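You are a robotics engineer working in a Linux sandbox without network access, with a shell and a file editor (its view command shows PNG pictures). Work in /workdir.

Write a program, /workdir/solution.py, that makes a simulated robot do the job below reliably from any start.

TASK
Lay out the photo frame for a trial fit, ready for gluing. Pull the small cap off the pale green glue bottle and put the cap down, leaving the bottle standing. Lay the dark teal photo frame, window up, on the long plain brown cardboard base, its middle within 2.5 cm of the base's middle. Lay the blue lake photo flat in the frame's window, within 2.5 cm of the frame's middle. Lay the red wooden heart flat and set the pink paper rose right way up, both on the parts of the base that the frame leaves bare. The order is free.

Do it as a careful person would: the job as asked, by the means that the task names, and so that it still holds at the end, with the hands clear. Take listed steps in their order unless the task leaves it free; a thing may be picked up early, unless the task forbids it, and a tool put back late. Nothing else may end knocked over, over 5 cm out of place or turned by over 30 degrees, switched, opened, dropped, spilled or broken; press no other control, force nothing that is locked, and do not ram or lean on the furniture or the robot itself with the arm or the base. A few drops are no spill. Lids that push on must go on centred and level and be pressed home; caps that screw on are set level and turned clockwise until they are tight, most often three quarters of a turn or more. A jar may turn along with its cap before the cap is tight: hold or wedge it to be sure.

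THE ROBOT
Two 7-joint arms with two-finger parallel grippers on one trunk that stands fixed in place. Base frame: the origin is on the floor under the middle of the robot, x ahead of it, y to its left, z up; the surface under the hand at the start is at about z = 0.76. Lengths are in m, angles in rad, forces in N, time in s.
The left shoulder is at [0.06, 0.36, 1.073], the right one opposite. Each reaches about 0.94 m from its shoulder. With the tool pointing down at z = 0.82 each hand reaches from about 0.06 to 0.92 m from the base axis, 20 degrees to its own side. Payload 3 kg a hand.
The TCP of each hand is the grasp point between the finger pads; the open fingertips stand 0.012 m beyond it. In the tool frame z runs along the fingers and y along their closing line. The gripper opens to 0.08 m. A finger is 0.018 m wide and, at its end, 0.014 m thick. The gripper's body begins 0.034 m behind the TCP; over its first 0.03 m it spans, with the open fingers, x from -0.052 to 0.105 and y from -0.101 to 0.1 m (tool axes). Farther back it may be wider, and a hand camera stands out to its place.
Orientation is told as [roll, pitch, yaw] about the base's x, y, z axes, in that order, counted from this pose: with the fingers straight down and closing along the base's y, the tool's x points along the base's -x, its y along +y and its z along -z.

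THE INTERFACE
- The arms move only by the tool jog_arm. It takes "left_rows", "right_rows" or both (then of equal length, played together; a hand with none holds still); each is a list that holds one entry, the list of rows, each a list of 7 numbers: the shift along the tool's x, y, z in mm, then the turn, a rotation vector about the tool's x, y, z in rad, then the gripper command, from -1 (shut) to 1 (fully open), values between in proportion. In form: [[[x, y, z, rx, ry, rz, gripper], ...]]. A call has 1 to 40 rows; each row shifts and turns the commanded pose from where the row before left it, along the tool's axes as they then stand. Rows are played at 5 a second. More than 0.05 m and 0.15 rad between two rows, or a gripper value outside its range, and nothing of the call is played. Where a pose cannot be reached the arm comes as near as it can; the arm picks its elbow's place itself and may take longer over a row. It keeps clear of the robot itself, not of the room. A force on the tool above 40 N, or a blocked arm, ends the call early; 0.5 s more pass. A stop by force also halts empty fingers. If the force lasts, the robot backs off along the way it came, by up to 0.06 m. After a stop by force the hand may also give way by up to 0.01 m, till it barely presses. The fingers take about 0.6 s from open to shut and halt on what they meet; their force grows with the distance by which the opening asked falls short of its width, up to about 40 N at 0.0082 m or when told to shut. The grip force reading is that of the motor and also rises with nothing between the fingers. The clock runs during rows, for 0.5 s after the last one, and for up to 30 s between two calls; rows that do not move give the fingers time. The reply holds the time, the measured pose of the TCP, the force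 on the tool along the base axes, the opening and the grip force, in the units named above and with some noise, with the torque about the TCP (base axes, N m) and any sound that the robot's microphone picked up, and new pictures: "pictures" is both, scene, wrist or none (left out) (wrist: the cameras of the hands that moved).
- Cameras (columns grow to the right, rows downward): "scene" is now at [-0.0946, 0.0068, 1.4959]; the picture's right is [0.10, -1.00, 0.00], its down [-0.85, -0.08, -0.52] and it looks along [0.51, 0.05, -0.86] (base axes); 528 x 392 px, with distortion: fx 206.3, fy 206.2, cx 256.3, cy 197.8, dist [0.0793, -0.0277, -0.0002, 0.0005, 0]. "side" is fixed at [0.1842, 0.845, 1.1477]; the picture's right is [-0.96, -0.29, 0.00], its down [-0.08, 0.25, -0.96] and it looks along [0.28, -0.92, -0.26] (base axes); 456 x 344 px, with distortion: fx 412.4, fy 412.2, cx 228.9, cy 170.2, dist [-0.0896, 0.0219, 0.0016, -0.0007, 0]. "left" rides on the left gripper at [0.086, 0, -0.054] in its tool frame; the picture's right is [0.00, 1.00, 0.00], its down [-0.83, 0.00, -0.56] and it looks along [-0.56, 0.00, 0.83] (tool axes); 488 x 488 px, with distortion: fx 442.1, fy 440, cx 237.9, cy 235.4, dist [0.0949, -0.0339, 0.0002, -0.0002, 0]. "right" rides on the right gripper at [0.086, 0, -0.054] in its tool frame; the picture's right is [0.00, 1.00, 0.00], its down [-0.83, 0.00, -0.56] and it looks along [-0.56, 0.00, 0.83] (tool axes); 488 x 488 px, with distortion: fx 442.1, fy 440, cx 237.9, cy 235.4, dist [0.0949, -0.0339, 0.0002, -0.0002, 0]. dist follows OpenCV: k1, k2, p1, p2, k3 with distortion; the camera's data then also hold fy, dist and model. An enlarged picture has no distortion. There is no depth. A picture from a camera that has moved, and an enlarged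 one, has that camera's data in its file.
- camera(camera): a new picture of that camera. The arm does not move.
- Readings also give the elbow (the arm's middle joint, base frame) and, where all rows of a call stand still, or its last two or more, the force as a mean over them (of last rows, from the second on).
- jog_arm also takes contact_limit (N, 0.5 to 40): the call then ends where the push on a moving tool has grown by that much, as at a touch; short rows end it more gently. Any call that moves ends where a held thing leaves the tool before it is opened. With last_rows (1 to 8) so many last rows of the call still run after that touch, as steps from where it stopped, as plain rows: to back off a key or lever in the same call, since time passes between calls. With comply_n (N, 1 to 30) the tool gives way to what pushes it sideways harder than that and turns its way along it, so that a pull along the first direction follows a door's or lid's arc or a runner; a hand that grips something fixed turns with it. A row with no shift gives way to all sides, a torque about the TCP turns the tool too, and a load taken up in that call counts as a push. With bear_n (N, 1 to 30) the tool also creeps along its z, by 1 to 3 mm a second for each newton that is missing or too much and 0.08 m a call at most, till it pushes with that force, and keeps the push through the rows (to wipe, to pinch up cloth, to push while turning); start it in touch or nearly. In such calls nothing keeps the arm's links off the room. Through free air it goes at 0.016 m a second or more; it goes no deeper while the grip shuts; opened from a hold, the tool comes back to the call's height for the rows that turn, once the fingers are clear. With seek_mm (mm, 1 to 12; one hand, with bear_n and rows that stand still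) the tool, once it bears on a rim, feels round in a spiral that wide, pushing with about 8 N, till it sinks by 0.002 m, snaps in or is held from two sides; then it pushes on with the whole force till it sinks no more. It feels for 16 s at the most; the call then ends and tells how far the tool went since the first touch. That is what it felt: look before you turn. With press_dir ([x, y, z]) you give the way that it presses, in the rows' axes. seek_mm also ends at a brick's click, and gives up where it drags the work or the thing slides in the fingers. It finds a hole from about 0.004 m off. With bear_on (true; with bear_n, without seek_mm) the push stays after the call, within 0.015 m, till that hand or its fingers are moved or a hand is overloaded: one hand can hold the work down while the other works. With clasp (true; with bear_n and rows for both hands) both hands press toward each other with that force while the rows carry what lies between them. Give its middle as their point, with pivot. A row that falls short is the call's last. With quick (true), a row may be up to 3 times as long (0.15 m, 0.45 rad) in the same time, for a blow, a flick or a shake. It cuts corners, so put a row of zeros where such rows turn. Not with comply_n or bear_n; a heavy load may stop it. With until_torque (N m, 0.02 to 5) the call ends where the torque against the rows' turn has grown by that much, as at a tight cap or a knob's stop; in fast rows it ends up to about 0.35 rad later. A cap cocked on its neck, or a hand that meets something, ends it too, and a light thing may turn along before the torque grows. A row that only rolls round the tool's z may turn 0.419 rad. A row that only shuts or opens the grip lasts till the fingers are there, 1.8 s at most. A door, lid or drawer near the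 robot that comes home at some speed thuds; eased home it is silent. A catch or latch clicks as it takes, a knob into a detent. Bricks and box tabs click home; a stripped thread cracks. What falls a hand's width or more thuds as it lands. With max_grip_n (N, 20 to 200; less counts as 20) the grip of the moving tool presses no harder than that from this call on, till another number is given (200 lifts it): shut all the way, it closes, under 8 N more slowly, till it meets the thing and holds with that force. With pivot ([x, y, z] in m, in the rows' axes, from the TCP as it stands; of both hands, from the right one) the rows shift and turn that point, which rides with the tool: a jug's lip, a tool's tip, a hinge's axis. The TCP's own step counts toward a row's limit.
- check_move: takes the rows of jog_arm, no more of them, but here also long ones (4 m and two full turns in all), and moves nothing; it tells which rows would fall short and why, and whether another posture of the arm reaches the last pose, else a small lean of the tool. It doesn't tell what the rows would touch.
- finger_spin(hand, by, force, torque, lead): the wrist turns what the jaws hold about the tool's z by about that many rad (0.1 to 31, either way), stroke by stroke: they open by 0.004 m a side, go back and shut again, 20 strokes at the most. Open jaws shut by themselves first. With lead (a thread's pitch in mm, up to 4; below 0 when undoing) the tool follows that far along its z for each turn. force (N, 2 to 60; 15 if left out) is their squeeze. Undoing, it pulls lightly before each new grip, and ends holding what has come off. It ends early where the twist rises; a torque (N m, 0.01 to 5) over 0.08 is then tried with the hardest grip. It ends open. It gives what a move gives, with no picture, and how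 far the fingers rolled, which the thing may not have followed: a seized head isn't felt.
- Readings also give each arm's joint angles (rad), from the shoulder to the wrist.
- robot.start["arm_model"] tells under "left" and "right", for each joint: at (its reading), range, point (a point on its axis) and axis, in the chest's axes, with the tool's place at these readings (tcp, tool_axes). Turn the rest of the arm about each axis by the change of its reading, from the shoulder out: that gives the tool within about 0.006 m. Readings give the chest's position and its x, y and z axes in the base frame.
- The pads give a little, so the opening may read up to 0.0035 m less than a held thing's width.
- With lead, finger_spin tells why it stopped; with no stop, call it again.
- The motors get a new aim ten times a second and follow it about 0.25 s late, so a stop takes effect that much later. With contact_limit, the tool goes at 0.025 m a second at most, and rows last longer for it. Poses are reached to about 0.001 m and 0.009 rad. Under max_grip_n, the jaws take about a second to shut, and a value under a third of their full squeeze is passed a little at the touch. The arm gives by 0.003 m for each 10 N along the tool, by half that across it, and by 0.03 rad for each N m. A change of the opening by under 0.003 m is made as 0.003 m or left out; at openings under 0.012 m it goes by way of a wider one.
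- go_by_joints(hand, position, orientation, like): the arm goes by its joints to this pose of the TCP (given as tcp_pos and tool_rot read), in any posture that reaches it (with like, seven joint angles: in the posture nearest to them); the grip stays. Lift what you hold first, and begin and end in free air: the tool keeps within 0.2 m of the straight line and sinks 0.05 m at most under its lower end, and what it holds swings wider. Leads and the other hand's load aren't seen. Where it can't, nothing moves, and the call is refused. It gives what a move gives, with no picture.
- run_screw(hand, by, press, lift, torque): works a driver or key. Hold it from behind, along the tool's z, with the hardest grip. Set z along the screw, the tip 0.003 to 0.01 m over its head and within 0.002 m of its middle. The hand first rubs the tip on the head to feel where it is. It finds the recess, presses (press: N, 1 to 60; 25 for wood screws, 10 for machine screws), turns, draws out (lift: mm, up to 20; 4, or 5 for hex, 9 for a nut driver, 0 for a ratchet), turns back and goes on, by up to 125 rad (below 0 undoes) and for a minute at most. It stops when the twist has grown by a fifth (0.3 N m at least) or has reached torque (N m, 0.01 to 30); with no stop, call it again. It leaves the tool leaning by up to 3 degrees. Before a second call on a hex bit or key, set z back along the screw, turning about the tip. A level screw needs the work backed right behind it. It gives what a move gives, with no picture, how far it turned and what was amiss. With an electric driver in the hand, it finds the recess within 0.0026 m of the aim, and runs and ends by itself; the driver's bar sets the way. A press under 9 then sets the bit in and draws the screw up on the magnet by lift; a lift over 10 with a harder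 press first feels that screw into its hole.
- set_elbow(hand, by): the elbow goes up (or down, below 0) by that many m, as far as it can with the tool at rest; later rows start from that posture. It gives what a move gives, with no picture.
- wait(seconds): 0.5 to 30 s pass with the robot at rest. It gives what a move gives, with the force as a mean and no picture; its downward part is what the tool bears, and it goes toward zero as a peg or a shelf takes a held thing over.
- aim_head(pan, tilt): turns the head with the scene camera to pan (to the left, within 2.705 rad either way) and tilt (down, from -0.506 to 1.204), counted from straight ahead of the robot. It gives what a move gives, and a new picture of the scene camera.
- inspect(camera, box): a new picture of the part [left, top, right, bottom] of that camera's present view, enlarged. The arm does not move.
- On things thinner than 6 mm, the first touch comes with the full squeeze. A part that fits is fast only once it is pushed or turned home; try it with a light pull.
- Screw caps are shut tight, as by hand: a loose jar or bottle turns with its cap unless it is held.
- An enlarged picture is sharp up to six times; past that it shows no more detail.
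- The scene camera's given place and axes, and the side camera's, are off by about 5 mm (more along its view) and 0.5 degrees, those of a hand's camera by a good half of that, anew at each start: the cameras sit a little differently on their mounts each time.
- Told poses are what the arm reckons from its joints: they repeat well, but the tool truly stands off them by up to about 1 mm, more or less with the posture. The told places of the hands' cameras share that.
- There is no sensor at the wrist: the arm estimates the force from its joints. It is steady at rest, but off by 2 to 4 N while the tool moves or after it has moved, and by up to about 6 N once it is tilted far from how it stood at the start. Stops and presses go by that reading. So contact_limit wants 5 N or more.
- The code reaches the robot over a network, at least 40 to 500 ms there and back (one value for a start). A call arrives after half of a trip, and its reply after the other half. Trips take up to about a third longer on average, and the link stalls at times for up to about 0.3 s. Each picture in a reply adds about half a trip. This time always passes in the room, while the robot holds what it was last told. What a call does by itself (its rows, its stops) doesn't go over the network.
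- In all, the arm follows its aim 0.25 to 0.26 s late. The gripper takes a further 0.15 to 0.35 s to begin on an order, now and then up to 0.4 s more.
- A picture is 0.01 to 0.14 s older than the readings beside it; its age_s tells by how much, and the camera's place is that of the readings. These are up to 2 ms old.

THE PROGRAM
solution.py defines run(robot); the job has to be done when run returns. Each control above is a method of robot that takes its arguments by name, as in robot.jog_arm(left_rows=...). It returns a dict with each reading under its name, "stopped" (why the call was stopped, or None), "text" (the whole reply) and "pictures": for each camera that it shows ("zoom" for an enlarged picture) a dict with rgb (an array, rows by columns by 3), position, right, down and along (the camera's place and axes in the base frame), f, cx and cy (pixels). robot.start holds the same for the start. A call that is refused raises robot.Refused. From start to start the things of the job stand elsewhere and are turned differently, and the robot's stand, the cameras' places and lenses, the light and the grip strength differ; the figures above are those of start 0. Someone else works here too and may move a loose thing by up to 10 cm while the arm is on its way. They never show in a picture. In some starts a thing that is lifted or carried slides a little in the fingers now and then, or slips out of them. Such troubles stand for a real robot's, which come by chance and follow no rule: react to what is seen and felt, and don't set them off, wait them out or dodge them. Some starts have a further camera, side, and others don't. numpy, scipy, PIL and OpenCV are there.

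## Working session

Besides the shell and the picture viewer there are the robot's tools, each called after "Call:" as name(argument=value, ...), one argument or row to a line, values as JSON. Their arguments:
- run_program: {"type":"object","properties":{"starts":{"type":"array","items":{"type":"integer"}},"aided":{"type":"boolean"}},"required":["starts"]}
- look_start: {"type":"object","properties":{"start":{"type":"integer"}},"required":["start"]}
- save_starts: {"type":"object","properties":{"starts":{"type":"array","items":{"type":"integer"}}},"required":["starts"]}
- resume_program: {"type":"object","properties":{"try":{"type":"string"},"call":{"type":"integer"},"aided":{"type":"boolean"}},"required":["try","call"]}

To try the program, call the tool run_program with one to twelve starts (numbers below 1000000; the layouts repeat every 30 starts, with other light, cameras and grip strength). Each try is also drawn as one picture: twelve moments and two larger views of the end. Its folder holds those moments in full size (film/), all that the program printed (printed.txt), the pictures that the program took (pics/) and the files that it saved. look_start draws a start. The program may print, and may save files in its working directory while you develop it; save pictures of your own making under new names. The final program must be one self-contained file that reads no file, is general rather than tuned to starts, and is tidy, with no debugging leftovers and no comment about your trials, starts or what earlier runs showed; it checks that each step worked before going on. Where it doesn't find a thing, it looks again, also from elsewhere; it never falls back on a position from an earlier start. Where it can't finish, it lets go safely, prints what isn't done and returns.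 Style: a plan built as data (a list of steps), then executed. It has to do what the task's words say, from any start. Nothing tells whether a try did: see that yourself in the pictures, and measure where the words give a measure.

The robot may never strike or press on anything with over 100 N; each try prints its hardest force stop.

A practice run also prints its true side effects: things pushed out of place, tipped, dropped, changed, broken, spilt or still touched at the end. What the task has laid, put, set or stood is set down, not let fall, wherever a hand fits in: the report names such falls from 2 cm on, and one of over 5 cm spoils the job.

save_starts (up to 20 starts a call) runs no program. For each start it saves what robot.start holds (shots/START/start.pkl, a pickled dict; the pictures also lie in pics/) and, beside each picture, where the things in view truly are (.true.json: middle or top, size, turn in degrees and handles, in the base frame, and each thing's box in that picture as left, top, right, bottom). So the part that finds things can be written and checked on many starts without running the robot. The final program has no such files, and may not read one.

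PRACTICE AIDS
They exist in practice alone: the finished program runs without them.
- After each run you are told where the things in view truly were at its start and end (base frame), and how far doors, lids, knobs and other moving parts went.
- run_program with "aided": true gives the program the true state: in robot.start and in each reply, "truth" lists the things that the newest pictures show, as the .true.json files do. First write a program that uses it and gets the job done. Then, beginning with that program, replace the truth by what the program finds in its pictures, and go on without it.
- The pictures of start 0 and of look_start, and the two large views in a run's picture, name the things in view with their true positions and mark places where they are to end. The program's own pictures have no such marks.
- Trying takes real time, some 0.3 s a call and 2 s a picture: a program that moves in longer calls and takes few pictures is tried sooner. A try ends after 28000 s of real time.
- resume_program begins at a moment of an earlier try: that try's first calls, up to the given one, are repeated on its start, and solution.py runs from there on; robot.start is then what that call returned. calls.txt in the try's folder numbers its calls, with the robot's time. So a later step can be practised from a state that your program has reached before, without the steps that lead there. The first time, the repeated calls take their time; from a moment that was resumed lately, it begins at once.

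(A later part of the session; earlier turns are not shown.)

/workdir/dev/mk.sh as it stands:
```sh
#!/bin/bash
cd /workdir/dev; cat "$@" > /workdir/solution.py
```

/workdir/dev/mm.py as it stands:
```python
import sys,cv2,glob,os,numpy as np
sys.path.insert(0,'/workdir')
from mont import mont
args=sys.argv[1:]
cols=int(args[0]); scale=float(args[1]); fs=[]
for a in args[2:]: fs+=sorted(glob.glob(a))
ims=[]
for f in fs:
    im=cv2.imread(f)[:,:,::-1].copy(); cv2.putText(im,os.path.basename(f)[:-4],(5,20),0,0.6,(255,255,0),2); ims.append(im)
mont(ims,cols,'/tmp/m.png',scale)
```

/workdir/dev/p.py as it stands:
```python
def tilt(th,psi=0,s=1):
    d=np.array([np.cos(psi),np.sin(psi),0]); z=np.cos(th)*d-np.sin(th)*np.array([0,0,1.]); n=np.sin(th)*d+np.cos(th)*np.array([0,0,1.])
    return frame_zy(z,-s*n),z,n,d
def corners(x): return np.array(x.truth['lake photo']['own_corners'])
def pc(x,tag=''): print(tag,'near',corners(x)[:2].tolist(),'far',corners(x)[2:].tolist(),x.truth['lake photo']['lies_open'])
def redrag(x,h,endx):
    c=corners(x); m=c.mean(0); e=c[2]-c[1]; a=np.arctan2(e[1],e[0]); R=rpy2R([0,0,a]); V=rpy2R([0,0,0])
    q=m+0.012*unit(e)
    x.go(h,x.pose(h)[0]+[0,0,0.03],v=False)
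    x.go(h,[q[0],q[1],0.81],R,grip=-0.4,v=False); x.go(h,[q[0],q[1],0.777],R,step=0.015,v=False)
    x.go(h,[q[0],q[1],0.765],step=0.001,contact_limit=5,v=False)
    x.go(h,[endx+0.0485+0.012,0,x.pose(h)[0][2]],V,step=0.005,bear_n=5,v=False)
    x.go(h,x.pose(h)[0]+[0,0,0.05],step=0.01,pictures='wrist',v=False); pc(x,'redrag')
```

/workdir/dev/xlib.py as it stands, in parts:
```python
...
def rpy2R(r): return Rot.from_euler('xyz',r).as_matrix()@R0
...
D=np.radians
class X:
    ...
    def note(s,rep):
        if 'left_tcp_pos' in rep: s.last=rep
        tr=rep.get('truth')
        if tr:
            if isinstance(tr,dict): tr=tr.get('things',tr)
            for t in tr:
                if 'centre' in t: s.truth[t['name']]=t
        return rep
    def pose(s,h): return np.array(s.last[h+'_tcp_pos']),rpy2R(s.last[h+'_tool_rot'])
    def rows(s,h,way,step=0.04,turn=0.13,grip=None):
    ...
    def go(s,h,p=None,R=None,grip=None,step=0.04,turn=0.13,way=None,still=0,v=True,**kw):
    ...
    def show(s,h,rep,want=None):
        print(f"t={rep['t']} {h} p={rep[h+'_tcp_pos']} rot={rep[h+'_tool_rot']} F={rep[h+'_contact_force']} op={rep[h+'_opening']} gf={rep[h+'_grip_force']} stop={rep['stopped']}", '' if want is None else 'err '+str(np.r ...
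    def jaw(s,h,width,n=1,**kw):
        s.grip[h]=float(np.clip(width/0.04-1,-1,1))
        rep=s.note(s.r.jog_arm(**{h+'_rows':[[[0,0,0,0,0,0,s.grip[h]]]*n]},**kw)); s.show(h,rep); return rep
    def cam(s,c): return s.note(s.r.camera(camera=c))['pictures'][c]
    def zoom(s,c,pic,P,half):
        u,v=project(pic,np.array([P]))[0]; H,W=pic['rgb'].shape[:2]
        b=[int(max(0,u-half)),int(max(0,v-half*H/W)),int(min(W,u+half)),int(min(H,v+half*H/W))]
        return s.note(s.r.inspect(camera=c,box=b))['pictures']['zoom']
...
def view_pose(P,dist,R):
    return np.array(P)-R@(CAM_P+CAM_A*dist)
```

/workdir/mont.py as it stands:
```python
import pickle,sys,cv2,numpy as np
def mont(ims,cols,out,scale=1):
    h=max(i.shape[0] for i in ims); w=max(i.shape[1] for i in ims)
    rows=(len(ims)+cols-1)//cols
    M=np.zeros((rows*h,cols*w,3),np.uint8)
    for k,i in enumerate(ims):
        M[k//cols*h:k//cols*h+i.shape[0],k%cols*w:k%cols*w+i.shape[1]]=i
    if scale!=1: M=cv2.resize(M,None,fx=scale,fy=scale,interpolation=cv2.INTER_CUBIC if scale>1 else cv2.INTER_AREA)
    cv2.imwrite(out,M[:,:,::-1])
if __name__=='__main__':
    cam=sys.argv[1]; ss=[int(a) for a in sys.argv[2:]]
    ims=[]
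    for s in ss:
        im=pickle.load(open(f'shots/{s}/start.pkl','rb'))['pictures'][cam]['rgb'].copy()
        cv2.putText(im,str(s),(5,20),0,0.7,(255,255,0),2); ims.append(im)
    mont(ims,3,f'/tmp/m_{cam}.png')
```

Call:
resume_program(
  try="004_start0",
  call=28,
  aided=true,
)

```text
start 0: the program ran to its end; ended at 112 s after 34 calls; force stops 0; side effects: none; picture: runs/006_start0/film.png
truly, at the start (base frame, m): glue bottle middle [0.503, 0.26, 0.824], turned 53.0 degrees; photo frame middle [0.464, 0.041, 0.765], turned -90.0 degrees; cardboard base top [0.54, -0.184, 0.77], turned 87.0 degrees; lake photo middle [0.6, -0.06, 0.761], its own corners [[0.548, -0.034, 0.76], [0.556, -0.098, 0.76], [0.652, -0.086, 0.76], [0.644, -0.023, 0.76]], 100% lying open; wooden heart middle [0.588, -0.29, 0.762], turned -76.0 degrees; cardboard base middle [0.542, -0.185, 0.765], turned 91.0 degrees; rolled paper rose middle [0.339, -0.341, 0.766], turned -109.0 degrees; glue bottle cap middle [0.503, 0.26, 0.88], turned 53.0 degrees; cardboard dress cut-out middle [0.655, 0.235, 0.762], turned -85.0 degrees; cardboard strut middle [0.7, 0.31, 0.762], turned -102.0 degrees; marked backing board middle [0.71, 0.435, 0.762], turned -4.0 degrees; poppies photo middle [0.575, 0.46, 0.762], its own corners [[0.532, 0.499, 0.76], [0.522, 0.436, 0.76], [0.618, 0.421, 0.76], [0.628, 0.484, 0.76]], 100% lying open; glue brush middle [0.816, 0.343, 0.765], turned -86.0 degrees; paint brush middle [0.854, 0.373, 0.765], turned -93.0 degrees; glue pot lid middle [0.915, 0.2, 0.807], turned -90.0 degrees; masking tape roll middle [0.78, -0.25, 0.769], turned -90.0 degrees
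truly, at the end (base frame, m): glue bottle middle [0.503, 0.26, 0.824], turned 53.0 degrees; photo frame middle [0.541, -0.186, 0.775], turned -4.0 degrees; cardboard base top [0.54, -0.184, 0.77], turned 87.0 degrees; lake photo middle [0.239, 0.0, 0.761], its own corners [[0.19, 0.031, 0.759], [0.191, -0.033, 0.759], [0.288, -0.031, 0.76], [0.287, 0.033, 0.76]], 100% lying open; cardboard base middle [0.542, -0.185, 0.765], turned 91.0 degrees; rolled paper rose middle [0.339, -0.341, 0.766], turned -109.0 degrees; glue bottle cap middle [0.503, 0.26, 0.88], turned 53.0 degrees; cardboard dress cut-out middle [0.655, 0.235, 0.762], turned -85.0 degrees; cardboard strut middle [0.7, 0.31, 0.762], turned -102.0 degrees; marked backing board middle [0.71, 0.435, 0.762], turned -4.0 degrees; poppies photo middle [0.575, 0.46, 0.762], its own corners [[0.532, 0.499, 0.76], [0.522, 0.436, 0.76], [0.618, 0.421, 0.76], [0.628, 0.484, 0.76]], 100% lying open; glue brush middle [0.816, 0.343, 0.765], turned -86.0 degrees; paint brush middle [0.854, 0.373, 0.765], turned -93.0 degrees; glue pot lid middle [0.915, 0.2, 0.807], turned -90.0 degrees; rose paint pot lid middle [0.945, 0.3, 0.807], turned -90.0 degrees; glue pot middle [0.915, 0.2, 0.785], turned -90.0 degrees
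0.033, 0.76], [0.291, 0.031, 0.76]] 1.0
 near [[0.196, 0.031, 0.778], [0.195, -0.033, 0.779]] far [[0.29, -0.033, 0.76], [0.291, 0.031, 0.76]] 1.0
t=69.5 right p=[0.2193, -0.0012, 0.7835] rot=[-0.7, -0.001, 1.571] F=[0.3, 2.7, 0.2] op=0.0798 gf=0.1 stop=None err [ 0.6 -0.2 -0.1]
t=71.7 right p=[0.172, -0.002, 0.8298] rot=[-0.698, -0.004, 1.571] F=[1.8, 0.9, -0.7] op=0.0798 gf=0.1 stop=None err [-0.1 -1.   0.2]
 near [[0.195, 0.03, 0.759], [0.195, -0.034, 0.759]] far [[0.292, -0.033, 0.76], [0.292, 0.031, 0.76]] 1.0
redrag near [[0.192, 0.033, 0.759], [0.191, -0.031, 0.759]] far [[0.288, -0.031, 0.76], [0.288, 0.032, 0.76]] 1.0
t=86.5 right p=[0.17, 0.0016, 0.8346] rot=[-0.784, 0.003, 1.574] F=[1.8, 3.0, -0.7] op=0.0798 gf=0.0 stop=None err [0.9 0.6 0.6]
45 every row is in reach
t=89.0 right p=[0.2167, 0.0008, 0.7861] rot=[-0.79, 0.003, 1.562] F=[1.2, 2.0, -0.5] op=0.0798 gf=0.1 stop=None err [-1.9 -0.2  1.6]
t=90.6 right p=[0.2193, 0.001, 0.7855] rot=[-0.789, 0.003, 1.564] F=[2.2, 1.7, -1.7] op=0.0798 gf=0.0 stop=None err [-3.3 -0.   1. ]
 near [[0.192, 0.033, 0.759], [0.191, -0.031, 0.759]] far [[0.288, -0.031, 0.76], [0.288, 0.032, 0.76]] 1.0
t=91.9 right p=[0.2225, 0.0008, 0.7887] rot=[-0.782, -0.002, 1.574] F=[2.3, 2.3, -1.7] op=0.0798 gf=0.0 stop=None err [-0.1 -0.2 -0.8]
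0.005 near [[0.194, 0.033, 0.762], [0.194, -0.031, 0.762]] far [[0.291, -0.031, 0.76], [0.291, 0.033, 0.76]] 1.0
t=93.4 right p=[0.2221, 0.0014, 0.7969] rot=[-0.782, -0.002, 1.574] F=[1.1, 1.2, -0.8] op=0.0798 gf=0.0 stop=None err [-0.5  0.4  0.4]
0.012 near [[0.194, 0.033, 0.769], [0.194, -0.03, 0.77]] far [[0.291, -0.031, 0.76], [0.291, 0.033, 0.76]] 1.0
t=95.4 right p=[0.2231, 0.0005, 0.8093] rot=[-0.789, 0.005, 1.569] F=[1.0, 2.2, -2.6] op=0.0798 gf=0.0 stop=None err [ 0.5 -0.5 -0.2]
0.025 near [[0.197, 0.033, 0.779], [0.198, -0.031, 0.78]] far [[0.293, -0.031, 0.76], [0.292, 0.033, 0.76]] 1.0
 near [[0.197, 0.032, 0.779], [0.198, -0.031, 0.78]] far [[0.293, -0.031, 0.76], [0.292, 0.033, 0.76]] 1.0
t=98.1 right p=[0.2185, 0.0012, 0.7861] rot=[-0.789, -0.004, 1.568] F=[1.0, 3.3, 0.0] op=0.0798 gf=0.0 stop=None err [-0.1  0.2 -0.4]
t=100.3 right p=[0.1677, 0.0008, 0.8293] rot=[-0.782, 0.003, 1.576] F=[2.9, 1.7, -1.7] op=0.0798 gf=0.1 stop=None err [-0.5 -0.2  0.4]
 near [[0.196, 0.033, 0.759], [0.196, -0.031, 0.759]] far [[0.293, -0.031, 0.76], [0.293, 0.033, 0.76]] 1.0
redrag near [[0.19, 0.031, 0.759], [0.191, -0.033, 0.759]] far [[0.288, -0.031, 0.76], [0.287, 0.033, 0.76]] 1.0
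```

```bash
cd /workdir; head -14 runs/006_start0/printed.txt | cut -c1-150; python3 dev/mm.py 4 0.8 'runs/006_start0/pics/*zoom.png' $(ls runs/006_start0/pics/*right.png | sed -n '5p;11p')
```

```text
t=57.9 right p=[0.1738, -0.0002, 0.8362] rot=[-0.693, 0.004, 1.567] F=[4.4, 2.4, -1.5] op=0.0798 gf=0.1 stop=None err [0.1 0.8 0.9]
50 every row is in reach
t=60.5 right p=[0.2185, -0.0011, 0.7812] rot=[-0.7, -0.004, 1.571] F=[0.1, 1.8, -0.1] op=0.0798 gf=0.1 stop=None err [-0.2 -0.1 -0.4]
t=61.9 right p=[0.2223, -0.0013, 0.7824] rot=[-0.698, -0.004, 1.571] F=[-0.2, 1.8, -1.1] op=0.0798 gf=0.1 stop=None err [-0.4 -0.3  0.8]
 near [[0.191, 0.031, 0.76], [0.19, -0.033, 0.76]] far [[0.287, -0.034, 0.76], [0.288, 0.03, 0.76]] 1.0
t=63.2 right p=[0.223, -0.0013, 0.7864] rot=[-0.7, 0.005, 1.571] F=[0.9, 1.5, -1.9] op=0.0798 gf=0.0 stop=None err [ 0.3 -0.3 -0.2]
0.005 near [[0.192, 0.031, 0.763], [0.192, -0.033, 0.764]] far [[0.289, -0.034, 0.76], [0.289, 0.03, 0.76]] 1.0
t=64.7 right p=[0.2229, -0.0011, 0.7936] rot=[-0.7, 0.005, 1.571] F=[1.7, 1.4, -2.8] op=0.0798 gf=0.0 stop=None err [ 0.2 -0.1 -0. ]
0.012 near [[0.193, 0.031, 0.768], [0.193, -0.033, 0.769]] far [[0.289, -0.033, 0.76], [0.29, 0.03, 0.76]] 1.0
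t=66.8 right p=[0.2229, -0.0003, 0.8068] rot=[-0.691, -0.004, 1.571] F=[0.5, 1.1, -2.4] op=0.0798 gf=0.2 stop=None err [0.2 0.7 0.2]
0.025 near [[0.196, 0.031, 0.779], [0.195, -0.032, 0.779]] far [[0.29, -0.033, 0.76], [0.291, 0.031, 0.76]] 1.0
 near [[0.196, 0.031, 0.778], [0.195, -0.033, 0.779]] far [[0.29, -0.033, 0.76], [0.291, 0.031, 0.76]] 1.0
t=69.5 right p=[0.2193, -0.0012, 0.7835] rot=[-0.7, -0.001, 1.571] F=[0.3, 2.7, 0.2] op=0.0798 gf=0.1 stop=None err [ 0.6 -0.2 -0.1]
t=71.7 right p=[0.172, -0.002, 0.8298] rot=[-0.698, -0.004, 1.571] F=[1.8, 0.9, -0.7] op=0.0798 gf=0.1 stop=None err [-0.1 -1.   0.2]
```

View /tmp/m.png

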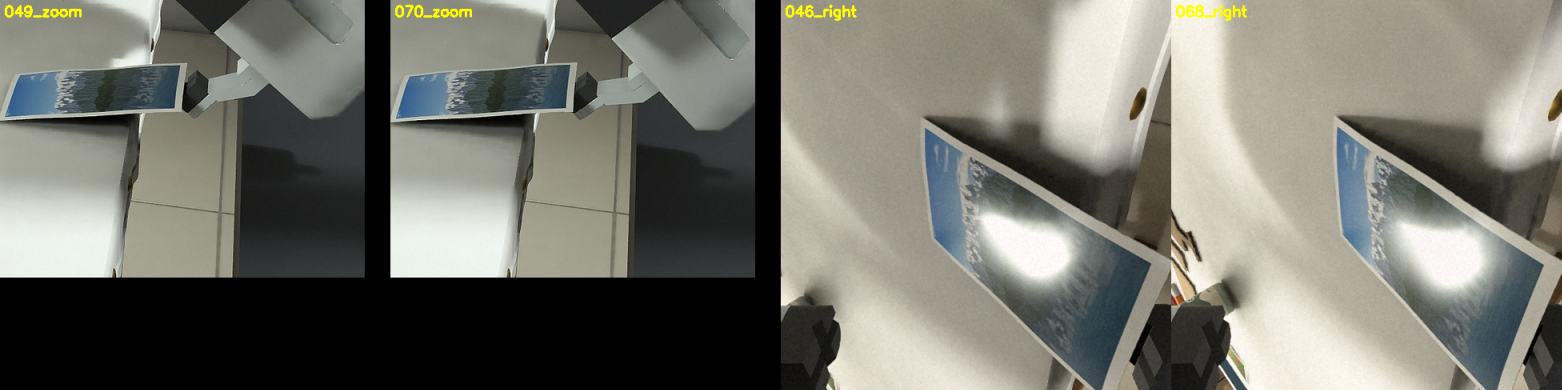

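```bash
cd /workdir/dev; cat >> p.py <<'E'
def seq(x,h,steps,**kw):
    p,R=x.pose(h); rows=[]
    for p1,R1,w in steps:
        g=float(np.clip(w/0.04-1,-1,1))
        rows.append([*(1000*R.T@(p1-p)),*Rot.from_matrix(R.T@R1).as_rotvec(),g]); p,R=p1,R1
    x.grip[h]=g
    rep=x.note(x.r.jog_arm(**{h+'_rows':[[[float(v) for v in r] for r in rows]]},**kw)); x.show(h,rep,p); return rep
def st(tip,th,psi,w,s=1):
    R,z,n,d=tilt(th,psi,s); return (np.array(tip)+n*max(w,0)/2-0.012*z,R,w)
UP=np.array([0,0,1.])
E
cat > e5.py <<'E'
def run(robot):
    x=X(robot); T=x.truth; h='right'
    def snap(P,half=45):
        sd=x.cam('side'); x.zoom('side',sd,P,half); pc(x)
    L=0.097; dep=0.016
    c=corners(x); e=c[:2].mean(0); f=c[2:].mean(0); psi=np.arctan2(*(f-e)[[1,0]]); d=np.array([np.cos(psi),np.sin(psi),0]); f[2]=0.76
    def tip(f,d,phi,th,dep=dep,push=0):
        end=f-d*(L*np.cos(phi)-push)+UP*L*np.sin(phi)
        return end+dep*(d*np.cos(th)-UP*np.sin(th))
    th=D(49)
    p,R,_=st(tip(f,d,0,th,push=-0.004),th,psi,0.08)
    x.go(h,p-0.07*R[:,2],R,grip=1)
    x.go(h,p,R,step=0.01)
    S=[st(tip(f,d,0,th,push=0.0),th,psi,0.08)]
    for k in np.linspace(0,1,13)[1:]:
        t=th+(D(36)-th)*k
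        S.append(st(tip(f,d,D(32)*k,t,push=0.004*k),t,psi,0.08))
    seq(x,h,S,pictures='wrist'); snap(e)
    t=D(36); tp=tip(f,d,D(32),t,push=0.004)
    S=[st(tp,t,psi,w) for w in np.arange(0.072,0.015,-0.008)]+[st(tp,t,psi,0)]*5
    seq(x,h,S,pictures='wrist'); snap(e)
    p,R=x.pose(h)
    x.go(h,p+[0.03,0,0.05],R,step=0.01,pictures='wrist'); snap(e+[0.03,0,0.07])
    p,R=x.pose(h); print('in hand',np.round((corners(x)-p)@R,4).tolist())
    fr=T['photo frame']; print(fr)
    a=D(fr['yaw']+90); d=np.array([np.cos(a),np.sin(a),0]); psi=a
    f=np.array(fr['centre'])+d*(L/2+0.002); f[2]=0.7745
    t=D(40)
    far=((corners(x)[2:]-p)@R).mean(0)
    R=tilt(t,psi)[0]; p=f-R@far
    x.go(h,way=[(x.pose(h)[0]+[0,0,0.05],None),(p+[0,0,0.05],R)],pictures='wrist'); pc(x)
    x.go(h,p,R,step=0.005,pictures='wrist'); snap(f,60)
    tp=p+0.012*R[:,2]; dep=L-far[2]+0.012; print('depth',dep)
    S=[st(tp,t,psi,w) for w in [0.0,0.014,0.014,0.014,0.014]+list(np.arange(0.02,0.081,0.006))]
    seq(x,h,S,pictures='wrist'); snap(f,60)
    S=[]
    for k in np.linspace(0,1,16)[1:]:
        t=D(40+8*k); phi=D(40-26*k)
        S.append(st(tip(f,d,phi,t,dep=dep),t,psi,0.08))
    seq(x,h,S,pictures='wrist'); snap(f,60)
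    tp=tip(f,d,phi,t,dep=dep); print('tip',tp)
    S=[st(tp-d*0.012*k,D(48+22*k),psi,0.08) for k in np.linspace(0,1,12)[1:]]
    seq(x,h,S,pictures='wrist'); snap(f,60)
    x.go(h,x.pose(h)[0]+[0,0,0.06],step=0.01)
    R=rpy2R([0,D(20),psi]); x.go(h,view_pose(fr['centre'],0.22,R),R,pictures='wrist'); pc(x); print(T['photo frame'],T['lake photo'])
E
./mk.sh xlib.py p.py e5.py
```

```text
(no output)
```

Call:
resume_program(
  try="004_start0",
  call=28,
  aided=true,
)

```text
start 0: the program crashed; ended at 86 s after 22 calls; force stops 0; side effects: none; picture: runs/007_start0/film.png
truly, at the start (base frame, m): glue bottle middle [0.503, 0.26, 0.824], turned 53.0 degrees; photo frame middle [0.464, 0.041, 0.765], turned -90.0 degrees; cardboard base top [0.54, -0.184, 0.77], turned 87.0 degrees; lake photo middle [0.6, -0.06, 0.761], its own corners [[0.548, -0.034, 0.76], [0.556, -0.098, 0.76], [0.652, -0.086, 0.76], [0.644, -0.023, 0.76]], 100% lying open; wooden heart middle [0.588, -0.29, 0.762], turned -76.0 degrees; cardboard base middle [0.542, -0.185, 0.765], turned 91.0 degrees; rolled paper rose middle [0.339, -0.341, 0.766], turned -109.0 degrees; glue bottle cap middle [0.503, 0.26, 0.88], turned 53.0 degrees; cardboard dress cut-out middle [0.655, 0.235, 0.762], turned -85.0 degrees; cardboard strut middle [0.7, 0.31, 0.762], turned -102.0 degrees; marked backing board middle [0.71, 0.435, 0.762], turned -4.0 degrees; poppies photo middle [0.575, 0.46, 0.762], its own corners [[0.532, 0.499, 0.76], [0.522, 0.436, 0.76], [0.618, 0.421, 0.76], [0.628, 0.484, 0.76]], 100% lying open; glue brush middle [0.816, 0.343, 0.765], turned -86.0 degrees; paint brush middle [0.854, 0.373, 0.765], turned -93.0 degrees; glue pot lid middle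 [0.915, 0.2, 0.807], turned -90.0 degrees; masking tape roll middle [0.78, -0.25, 0.769], turned -90.0 degrees
truly, at the end (base frame, m): glue bottle middle [0.503, 0.26, 0.824], turned 53.0 degrees; photo frame middle [0.541, -0.186, 0.775], turned -4.0 degrees; cardboard base top [0.54, -0.184, 0.77], turned 87.0 degrees; lake photo middle [0.536, -0.184, 0.779], its own corners [[0.501, -0.23, 0.781], [0.564, -0.234, 0.774], [0.571, -0.138, 0.774], [0.508, -0.133, 0.781]], 100% lying open; cardboard base middle [0.542, -0.185, 0.765], turned 91.0 degrees; rolled paper rose middle [0.339, -0.341, 0.766], turned -109.0 degrees; glue bottle cap middle [0.503, 0.26, 0.88], turned 53.0 degrees; masking tape roll middle [0.78, -0.25, 0.769], turned -90.0 degrees; cardboard dress cut-out middle [0.655, 0.235, 0.762], turned -85.0 degrees; cardboard strut middle [0.7, 0.31, 0.762], turned -102.0 degrees; marked backing board middle [0.71, 0.435, 0.762], turned -4.0 degrees; poppies photo middle [0.575, 0.46, 0.762], its own corners [[0.532, 0.499, 0.76], [0.522, 0.436, 0.76], [0.618, 0.421, 0.76], [0.628, 0.484, 0.76]], 100% lying open; glue brush middle [0.816, 0.343, 0.765], turned -86.0 degrees; paint brush middle [0.854, 0.373, 0.765], turned -93.0 degrees; glue pot lid middle [0.915, 0.2, 0.807], turned -90.0 degrees; green paper sheet middle [0.65, -0.568, 0.762], its own corners [[0.541, -0.423, 0.761], [0.549, -0.718, 0.77], [0.759, -0.711, 0.774], [0.751, -0.417, 0.761]], 100% lying open
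032, 0.801]] far [[0.309, -0.033, 0.76], [0.309, 0.031, 0.76]] 1.0
t=70.9 right p=[0.242, -0.001, 0.8592] rot=[-0.948, -0.007, 1.555] F=[0.9, 2.2, -2.8] op=0.0015 gf=20.9 stop=None err [ 0.1 -0.5  0.2]
 near [[0.251, 0.031, 0.851], [0.252, -0.033, 0.852]] far [[0.325, -0.033, 0.788], [0.324, 0.031, 0.787]] 0.88
in hand [[-0.0321, 0.0019, 0.0118], [0.0319, -0.0005, 0.0126], [0.0312, 0.009, 0.1092], [-0.0328, 0.0113, 0.1084]]
{'name': 'photo frame', 'centre': [0.541, -0.186, 0.775], 'size': [0.113, 0.157, 0.01], 'yaw': -4.0, 'tilt': 0, 'foot_top_z': [0.77, 0.781]}
t=78.1 right p=[0.5265, -0.2007, 0.9019] rot=[-0.87, 0.005, 3.004] F=[-0.1, 0.3, -1.0] op=0.0017 gf=20.8 stop=None err [-13.5  11.7  -0.3]
 near [[0.495, -0.19, 0.893], [0.559, -0.196, 0.894]] far [[0.565, -0.144, 0.812], [0.502, -0.137, 0.812]] 0.67
t=80.0 right p=[0.5292, -0.2035, 0.8831] rot=[-0.873, 0.012, 3.011] F=[-0.7, -1.2, 0.5] op=0.0017 gf=20.9 stop=None err [-10.8   8.9  30.9]
 near [[0.498, -0.193, 0.874], [0.562, -0.199, 0.875]] far [[0.568, -0.147, 0.793], [0.505, -0.141, 0.792]] 0.66
depth 0.00017015888283740746
t=82.2 right p=[0.5316, -0.2057, 0.8719] rot=[-0.874, 0.021, 3.025] F=[-0.2, -0.4, -0.2] op=0.0015 gf=20.6 stop=None err [-10.2 -19.  -11. ]
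 near [[0.5, -0.195, 0.862], [0.564, -0.2, 0.864]] far [[0.57, -0.148, 0.782], [0.506, -0.143, 0.781]] 0.68
t=84.9 right p=[0.532, -0.2024, 0.8718] rot=[-0.867, 0.021, 3.025] F=[-0.5, 0.6, -0.9] op=0.0796 gf=0.0 stop=None err [-7.5  5.4 38.3]
 near [[0.501, -0.23, 0.781], [0.564, -0.234, 0.774]] far [[0.571, -0.138, 0.774], [0.508, -0.133, 0.781]] 1.0
tip [ 0.53796526 -0.22939885  0.79783997]
Traceback (most recent call last):
  File "solution.py", line 136, in run
    seq(x,h,S,pictures='wrist'); snap(f,60)
    ~~~^^^^^^^^^^^^^^^^^^^^^^^^
  File "solution.py", line 90, in seq
    rep=x.note(x.r.jog_arm(**{h+'_rows':[[[float(v) for v in r] for r in rows]]},**kw)); x.show(h,rep,p); return rep
               ~~~~~~~~~~~^^^^^^^^^^^^^^^^^^^^^^^^^^^^^^^^^^^^^^^^^^^^^^^^^^^^^^^^^^^^
Refused: row 1 steps farther than a row can; nothing moved
```

```bash
cd /workdir; head -12 runs/007_start0/printed.txt | cut -c1-150; python3 dev/mm.py 4 0.8 $(ls runs/007_start0/pics/*.png | grep -v -e side -e scene | sed -n '2,9p')
```

```text
t=57.9 right p=[0.1726, -0.0005, 0.8369] rot=[-0.714, 0.0, 1.559] F=[3.9, 2.6, -1.2] op=0.0798 gf=0.1 stop=None err [0.2 0.3 0.8]
t=60.3 right p=[0.2175, -0.0008, 0.7828] rot=[-0.714, 0.0, 1.555] F=[0.8, 1.9, 0.0] op=0.0798 gf=0.1 stop=None err [-0.8  0.5 -0.4]
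t=63.6 right p=[0.2351, -0.0018, 0.8417] rot=[-0.937, 0.005, 1.567] F=[1.5, 3.1, -1.1] op=0.0798 gf=0.1 stop=None err [ 0.1 -0.3  0.3]
 near [[0.21, 0.03, 0.81], [0.212, -0.034, 0.811]] far [[0.294, -0.032, 0.76], [0.293, 0.031, 0.76]] 0.97
t=68.0 right p=[0.2119, -0.0005, 0.809] rot=[-0.948, -0.007, 1.555] F=[1.3, 1.5, -0.4] op=0.0095 gf=0.1 stop=None err [ 0.4  0.7 -0.1]
 near [[0.222, 0.032, 0.801], [0.222, -0.032, 0.801]] far [[0.309, -0.033, 0.76], [0.309, 0.031, 0.76]] 1.0
t=70.9 right p=[0.242, -0.001, 0.8592] rot=[-0.948, -0.007, 1.555] F=[0.9, 2.2, -2.8] op=0.0015 gf=20.9 stop=None err [ 0.1 -0.5  0.2]
 near [[0.251, 0.031, 0.851], [0.252, -0.033, 0.852]] far [[0.325, -0.033, 0.788], [0.324, 0.031, 0.787]] 0.88
in hand [[-0.0321, 0.0019, 0.0118], [0.0319, -0.0005, 0.0126], [0.0312, 0.009, 0.1092], [-0.0328, 0.0113, 0.1084]]
{'name': 'photo frame', 'centre': [0.541, -0.186, 0.775], 'size': [0.113, 0.157, 0.01], 'yaw': -4.0, 'tilt': 0, 'foot_top_z': [0.77, 0.781]}
t=78.1 right p=[0.5265, -0.2007, 0.9019] rot=[-0.87, 0.005, 3.004] F=[-0.1, 0.3, -1.0] op=0.0017 gf=20.8 stop=None err [-13.5  11.7  -0.3]
 near [[0.495, -0.19, 0.893], [0.559, -0.196, 0.894]] far [[0.565, -0.144, 0.812], [0.502, -0.137, 0.812]] 0.67
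```

View /tmp/m.png

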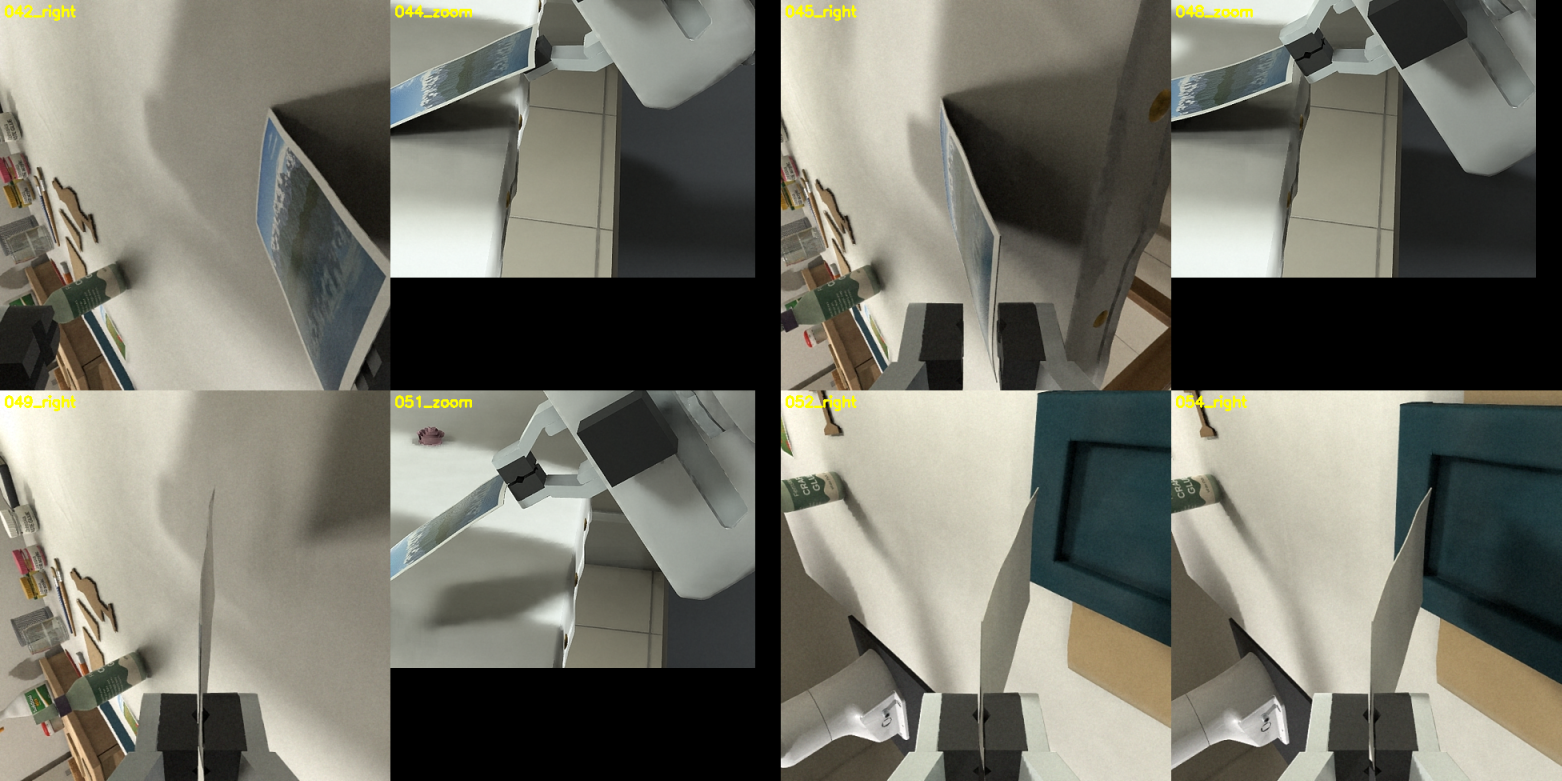

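```bash
cd /workdir/dev; cat > e6.py <<'E'
def run(robot):
    x=X(robot); T=x.truth; h='right'
    def snap(P,half=45):
        sd=x.cam('side'); x.zoom('side',sd,P,half); pc(x)
    L=0.097; dep=0.017
    c=corners(x); e=c[:2].mean(0); f=c[2:].mean(0); psi=np.arctan2(*(f-e)[[1,0]]); d=np.array([np.cos(psi),np.sin(psi),0]); f[2]=0.76
    def tip(f,d,phi,th,dep=dep,push=0):
        end=f-d*(L*np.cos(phi)-push)+UP*L*np.sin(phi)
        return end+dep*(d*np.cos(th)-UP*np.sin(th))
    th=D(49)
    p,R,_=st(tip(f,d,0,th,push=-0.004),th,psi,0.08)
    x.go(h,p-0.07*R[:,2],R,grip=1,max_grip_n=200)
    x.go(h,p,R,step=0.01)
    print(x.last['right_joint angles'])
    S=[st(tip(f,d,0,th,push=0.0),th,psi,0.08)]
    for k in np.linspace(0,1,6)[1:]:
        t=th+(D(40)-th)*k
        S.append(st(tip(f,d,D(14)*k,t,push=0.002*k),t,psi,0.08))
    S+=[(S[-1][0],S[-1][1],0)]*4
    seq(x,h,S,pictures='wrist'); snap(e+[0,0,0.03])
    p,R=x.pose(h)
    x.go(h,p+[0.03,0,0.05],R,step=0.01,pictures='wrist')
    p,R=x.pose(h); print('in hand',np.round((corners(x)-p)@R,4).tolist())
    print(x.last['right_joint angles'])
    for psi in (86,-94,-4,40,-45,176):
        R=tilt(D(40),D(psi))[0]
        r=robot.check_move(right_rows=[x.rows(h,[([0.54,-0.186,0.9]-0.04*R[:,2],R),([0.54,-0.186,0.83]-0.04*R[:,2],R)],step=1,turn=1)])
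        print(psi,r['text'])
    R=tilt(D(40),D(86))[0]
    for k in range(2):
        x.go(h,[0.54,-0.186,0.9-0.05*k]-0.04*R[:,2],R);print(x.last['right_joint angles'],x.last['right_elbow'])
    print(x.last['text'])
E
./mk.sh xlib.py p.py e6.py
```

```text
(no output)
```

Call:
resume_program(
  try="004_start0",
  call=28,
  aided=true,
)

```text
start 0: the program ran to its end; ended at 76 s after 14 calls; force stops 0; side effects: photo lake is still touched; picture: runs/008_start0/film.png
truly, at the start (base frame, m): glue bottle middle [0.503, 0.26, 0.824], turned 53.0 degrees; photo frame middle [0.464, 0.041, 0.765], turned -90.0 degrees; cardboard base top [0.54, -0.184, 0.77], turned 87.0 degrees; lake photo middle [0.6, -0.06, 0.761], its own corners [[0.548, -0.034, 0.76], [0.556, -0.098, 0.76], [0.652, -0.086, 0.76], [0.644, -0.023, 0.76]], 100% lying open; wooden heart middle [0.588, -0.29, 0.762], turned -76.0 degrees; cardboard base middle [0.542, -0.185, 0.765], turned 91.0 degrees; rolled paper rose middle [0.339, -0.341, 0.766], turned -109.0 degrees; glue bottle cap middle [0.503, 0.26, 0.88], turned 53.0 degrees; cardboard dress cut-out middle [0.655, 0.235, 0.762], turned -85.0 degrees; cardboard strut middle [0.7, 0.31, 0.762], turned -102.0 degrees; marked backing board middle [0.71, 0.435, 0.762], turned -4.0 degrees; poppies photo middle [0.575, 0.46, 0.762], its own corners [[0.532, 0.499, 0.76], [0.522, 0.436, 0.76], [0.618, 0.421, 0.76], [0.628, 0.484, 0.76]], 100% lying open; glue brush middle [0.816, 0.343, 0.765], turned -86.0 degrees; paint brush middle [0.854, 0.373, 0.765], turned -93.0 degrees; glue pot lid middle [0.915, 0.2, 0.807], turned -90.0 degrees; masking tape roll middle [0.78, -0.25, 0.769], turned -90.0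 degrees
truly, at the end (base frame, m): glue bottle middle [0.503, 0.26, 0.824], turned 53.0 degrees; photo frame middle [0.541, -0.186, 0.775], turned -4.0 degrees; cardboard base top [0.54, -0.184, 0.77], turned 87.0 degrees; lake photo middle [0.527, -0.171, 0.881], its own corners [[0.491, -0.203, 0.913], [0.554, -0.211, 0.913], [0.563, -0.14, 0.848], [0.5, -0.133, 0.847]], 86% lying open; wooden heart middle [0.588, -0.29, 0.762], turned -76.0 degrees; cardboard base middle [0.542, -0.185, 0.765], turned 91.0 degrees; rolled paper rose middle [0.339, -0.341, 0.766], turned -109.0 degrees; glue bottle cap middle [0.503, 0.26, 0.88], turned 53.0 degrees; masking tape roll middle [0.78, -0.25, 0.769], turned -90.0 degrees; cardboard dress cut-out middle [0.655, 0.235, 0.762], turned -85.0 degrees; cardboard strut middle [0.7, 0.31, 0.762], turned -102.0 degrees; marked backing board middle [0.71, 0.435, 0.762], turned -4.0 degrees; poppies photo middle [0.575, 0.46, 0.762], its own corners [[0.532, 0.499, 0.76], [0.522, 0.436, 0.76], [0.618, 0.421, 0.76], [0.628, 0.484, 0.76]], 100% lying open; glue brush middle [0.816, 0.343, 0.765], turned -86.0 degrees; paint brush middle [0.854, 0.373, 0.765], turned -93.0 degrees; glue pot lid middle [0.915, 0.2, 0.807], turned -90.0 degrees
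1.0] op=0.0798 gf=0.1 stop=None err [ 1.1 -0.1 -0.4]
[0.801, 0.354, 0.501, 2.608, -1.62, 0.846, 1.223]
t=64.4 right p=[0.223, -0.0017, 0.8107] rot=[-0.876, 0.004, 1.564] F=[2.0, 2.4, -2.9] op=0.0017 gf=40.1 stop=None err [-0.9 -0.3 -0.2]
 near [[0.221, 0.03, 0.812], [0.222, -0.034, 0.812]] far [[0.304, -0.032, 0.76], [0.303, 0.032, 0.76]] 1.0
t=67.4 right p=[0.2535, -0.0019, 0.8606] rot=[-0.876, 0.004, 1.564] F=[0.5, 1.2, -2.5] op=0.0017 gf=39.9 stop=None err [ 0.5 -0.2 -0.1]
in hand [[-0.0319, 0.0006, -0.0031], [0.0321, -0.0008, -0.001], [0.0294, 0.0044, 0.0957], [-0.0346, 0.0052, 0.0945]]
[0.794, 0.106, 0.518, 2.676, -1.517, 0.892, 1.077]
86 right hand would fall short: row 2, 3 (row 2: joint 5, 6 at its end (1 is at the shoulder); short by 0.022 m and 0.087 rad; another posture of the arm reaches the last pose)
-94 every row is in reach
-4 every row is in reach
40 every row is in reach
-45 every row is in reach
176 right hand would fall short: row 3, 4, 5 (row 3: joint 5, 6 at its end (1 is at the shoulder); short by 0.068 m and 0.541 rad; another posture of the arm reaches the last pose)
t=74.7 right p=[0.5217, -0.2034, 0.9212] rot=[-0.876, 0.003, 2.983] F=[-1.4, 1.5, -0.6] op=0.0017 gf=40.2 stop=None err [-16.2  13.2  -4.5]
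[-0.93, 0.873, 1.037, 1.997, -2.852, -0.574, -0.206] [0.278, -0.5331, 1.2441]
t=75.6 right p=[0.5232, -0.2048, 0.9127] rot=[-0.877, 0.01, 2.99] F=[0.4, 0.9, -1.2] op=0.0017 gf=39.4 stop=None err [-14.7  11.8  37. ]
[-0.923, 0.895, 1.023, 1.988, -2.861, -0.569, -0.225] [0.281, -0.5348, 1.2371]
t: 75.6
left_tcp_pos: [0.6297, 0.2819, 1.0747]
left_tool_rot: [0.0, 0.0, 0.0]
left_contact_force: [0.0, 0.4, 0.1]
left_torque: [-0.25, 0.09, -0.03]
left_opening: 0.08
left_grip_force: 0.2
left_joint angles: [0.087, 0.079, 0.051, 1.96, -0.003, 1.103, 0.14]
left_elbow: [0.1659, 0.347, 1.3819]
right_tcp_pos: [0.5232, -0.2048, 0.9127]
right_tool_rot: [-0.877, 0.01, 2.99]
right_contact_force: [0.4, 0.9, -1.2]
right_torque: [0.15, 0.17, 0.23]
right_opening: 0.0017
right_grip_force: 39.4
right_joint angles: [-0.923, 0.895, 1.023, 1.988, -2.861, -0.569, -0.225]
right_elbow: [0.281, -0.5348, 1.2371]
right hand out of reach, approached as far as the arm can: row 1 (row 1: joint 5, 6 at its end (1 is at the shoulder); short by 0.017 m and 0.035 rad)
right joints allow a turn about the tool's z of: [2.269, -3.316]
chest position: [0.0002, -0.0001, 1.073]
chest axes: [[1.0, 0.0, -0.0001], [0.0, 1.0, 0.0], [0.0001, 0.0, 1.0]]
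head pan, tilt: [0.098, 1.028]
```

```bash
cd /workdir; cat runs/008_start0/printed.txt | cut -c1-250 | head -32
```

```text
t=57.9 right p=[0.1727, 0.0003, 0.8362] rot=[-0.709, 0.0, 1.559] F=[3.9, 2.3, -1.9] op=0.0798 gf=0.1 stop=None err [-0.4  1.1  0.9]
t=60.2 right p=[0.2201, -0.0014, 0.7821] rot=[-0.715, 0.0, 1.553] F=[0.5, 1.2, 1.0] op=0.0798 gf=0.1 stop=None err [ 1.1 -0.1 -0.4]
[0.801, 0.354, 0.501, 2.608, -1.62, 0.846, 1.223]
t=64.4 right p=[0.223, -0.0017, 0.8107] rot=[-0.876, 0.004, 1.564] F=[2.0, 2.4, -2.9] op=0.0017 gf=40.1 stop=None err [-0.9 -0.3 -0.2]
 near [[0.221, 0.03, 0.812], [0.222, -0.034, 0.812]] far [[0.304, -0.032, 0.76], [0.303, 0.032, 0.76]] 1.0
t=67.4 right p=[0.2535, -0.0019, 0.8606] rot=[-0.876, 0.004, 1.564] F=[0.5, 1.2, -2.5] op=0.0017 gf=39.9 stop=None err [ 0.5 -0.2 -0.1]
in hand [[-0.0319, 0.0006, -0.0031], [0.0321, -0.0008, -0.001], [0.0294, 0.0044, 0.0957], [-0.0346, 0.0052, 0.0945]]
[0.794, 0.106, 0.518, 2.676, -1.517, 0.892, 1.077]
86 right hand would fall short: row 2, 3 (row 2: joint 5, 6 at its end (1 is at the shoulder); short by 0.022 m and 0.087 rad; another posture of the arm reaches the last pose)
-94 every row is in reach
-4 every row is in reach
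40 every row is in reach
-45 every row is in reach
176 right hand would fall short: row 3, 4, 5 (row 3: joint 5, 6 at its end (1 is at the shoulder); short by 0.068 m and 0.541 rad; another posture of the arm reaches the last pose)
t=74.7 right p=[0.5217, -0.2034, 0.9212] rot=[-0.876, 0.003, 2.983] F=[-1.4, 1.5, -0.6] op=0.0017 gf=40.2 stop=None err [-16.2  13.2  -4.5]
[-0.93, 0.873, 1.037, 1.997, -2.852, -0.574, -0.206] [0.278, -0.5331, 1.2441]
t=75.6 right p=[0.5232, -0.2048, 0.9127] rot=[-0.877, 0.01, 2.99] F=[0.4, 0.9, -1.2] op=0.0017 gf=39.4 stop=None err [-14.7  11.8  37. ]
[-0.923, 0.895, 1.023, 1.988, -2.861, -0.569, -0.225] [0.281, -0.5348, 1.2371]
t: 75.6
left_tcp_pos: [0.6297, 0.2819, 1.0747]
left_tool_rot: [0.0, 0.0, 0.0]
left_contact_force: [0.0, 0.4, 0.1]
left_torque: [-0.25, 0.09, -0.03]
left_opening: 0.08
left_grip_force: 0.2
left_joint angles: [0.087, 0.079, 0.051, 1.96, -0.003, 1.103, 0.14]
left_elbow: [0.1659, 0.347, 1.3819]
right_tcp_pos: [0.5232, -0.2048, 0.9127]
right_tool_rot: [-0.877, 0.01, 2.99]
right_contact_force: [0.4, 0.9, -1.2]
right_torque: [0.15, 0.17, 0.23]
right_opening: 0.0017
```

```bash
cd /workdir/dev; cat > e7.py <<'E'
def run(robot):
    x=X(robot); T=x.truth; h='left'
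    log=[]
    def go(h,p,R,**k):
        q0=x.last[h+'_joint angles']; r=x.go(h,p,R,**k); log.append((h,q0,r[h+'_joint angles'],np.array(p),R))
    V=rpy2R([0,0,0])
    for yaw in (0,90,-90,-180):
        if yaw==-90: go(h,[0.36,0.25,0.95],V)
        go(h,[0.36,0.25,0.95],rpy2R([0,0,D(yaw)]))
        sd=x.cam('side'); x.zoom('side',sd,[0.36,0.25,1.03],110)
    go(h,[0.36,0.25,0.95],rpy2R([0,0,D(-90)]))
    go(h,[0.36,0.25,0.95],V)
    c=np.array(T['glue bottle cap']['centre'])
    go(h,c+[0,0,0.07],V,grip=0,pictures='wrist')
    go(h,c+[0,0,0.005],V,step=0.01,pictures='wrist')
    x.jaw(h,0,max_grip_n=20,n=3,pictures='wrist')
    x.show(h,robot.wait(seconds=0.5))
    go(h,c+[0,0,0.012],V,step=0.002,pictures='wrist'); print(T['glue bottle'],T['glue bottle cap'])
    x.show(h,robot.wait(seconds=1))
    sd=x.cam('side'); x.zoom('side',sd,c-[0,0,0.05],70)
    go(h,c+[0,0,0.005],V,step=0.002)
    x.jaw(h,0.04)
    go(h,c+[0,0,0.15],V,pictures='wrist');print(T['glue bottle'],T['glue bottle cap'])
    h='right'
    for p,r in [([0.5,-0.3,0.95],[0,0,0]),([0.3,-0.1,0.9],[0,0,1.5]),([0.7,-0.2,0.9],[0.5,0,1.5]),([0.85,-0.3,0.85],[0,-0.4,0]),([0.5,-0.3,0.95],[0,0,0]),([0.5,-0.3,0.95],[0,0,0])]:
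        go(h,p,rpy2R(r))
    q=np.array(x.last['right_joint angles']); print(q)
    r=x.note(robot.go_by_joints(hand=h,position=[0.5,-0.2,0.97],orientation=[0,0,0.3],like=[-0.5,0.4,0.8,2.0,0,1,0])); x.show(h,r); print(r['right_joint angles'],r['text'][-300:])
    go(h,[0.55,-0.2,0.9],V)
    go(h,[0.55,-0.2,0.9],V)
    go(h,[0.35,-0.3,0.9],V)
    pickle.dump(log,open('log.pkl','wb'))
E
./mk.sh xlib.py p.py e7.py
```

```text
(no output)
```

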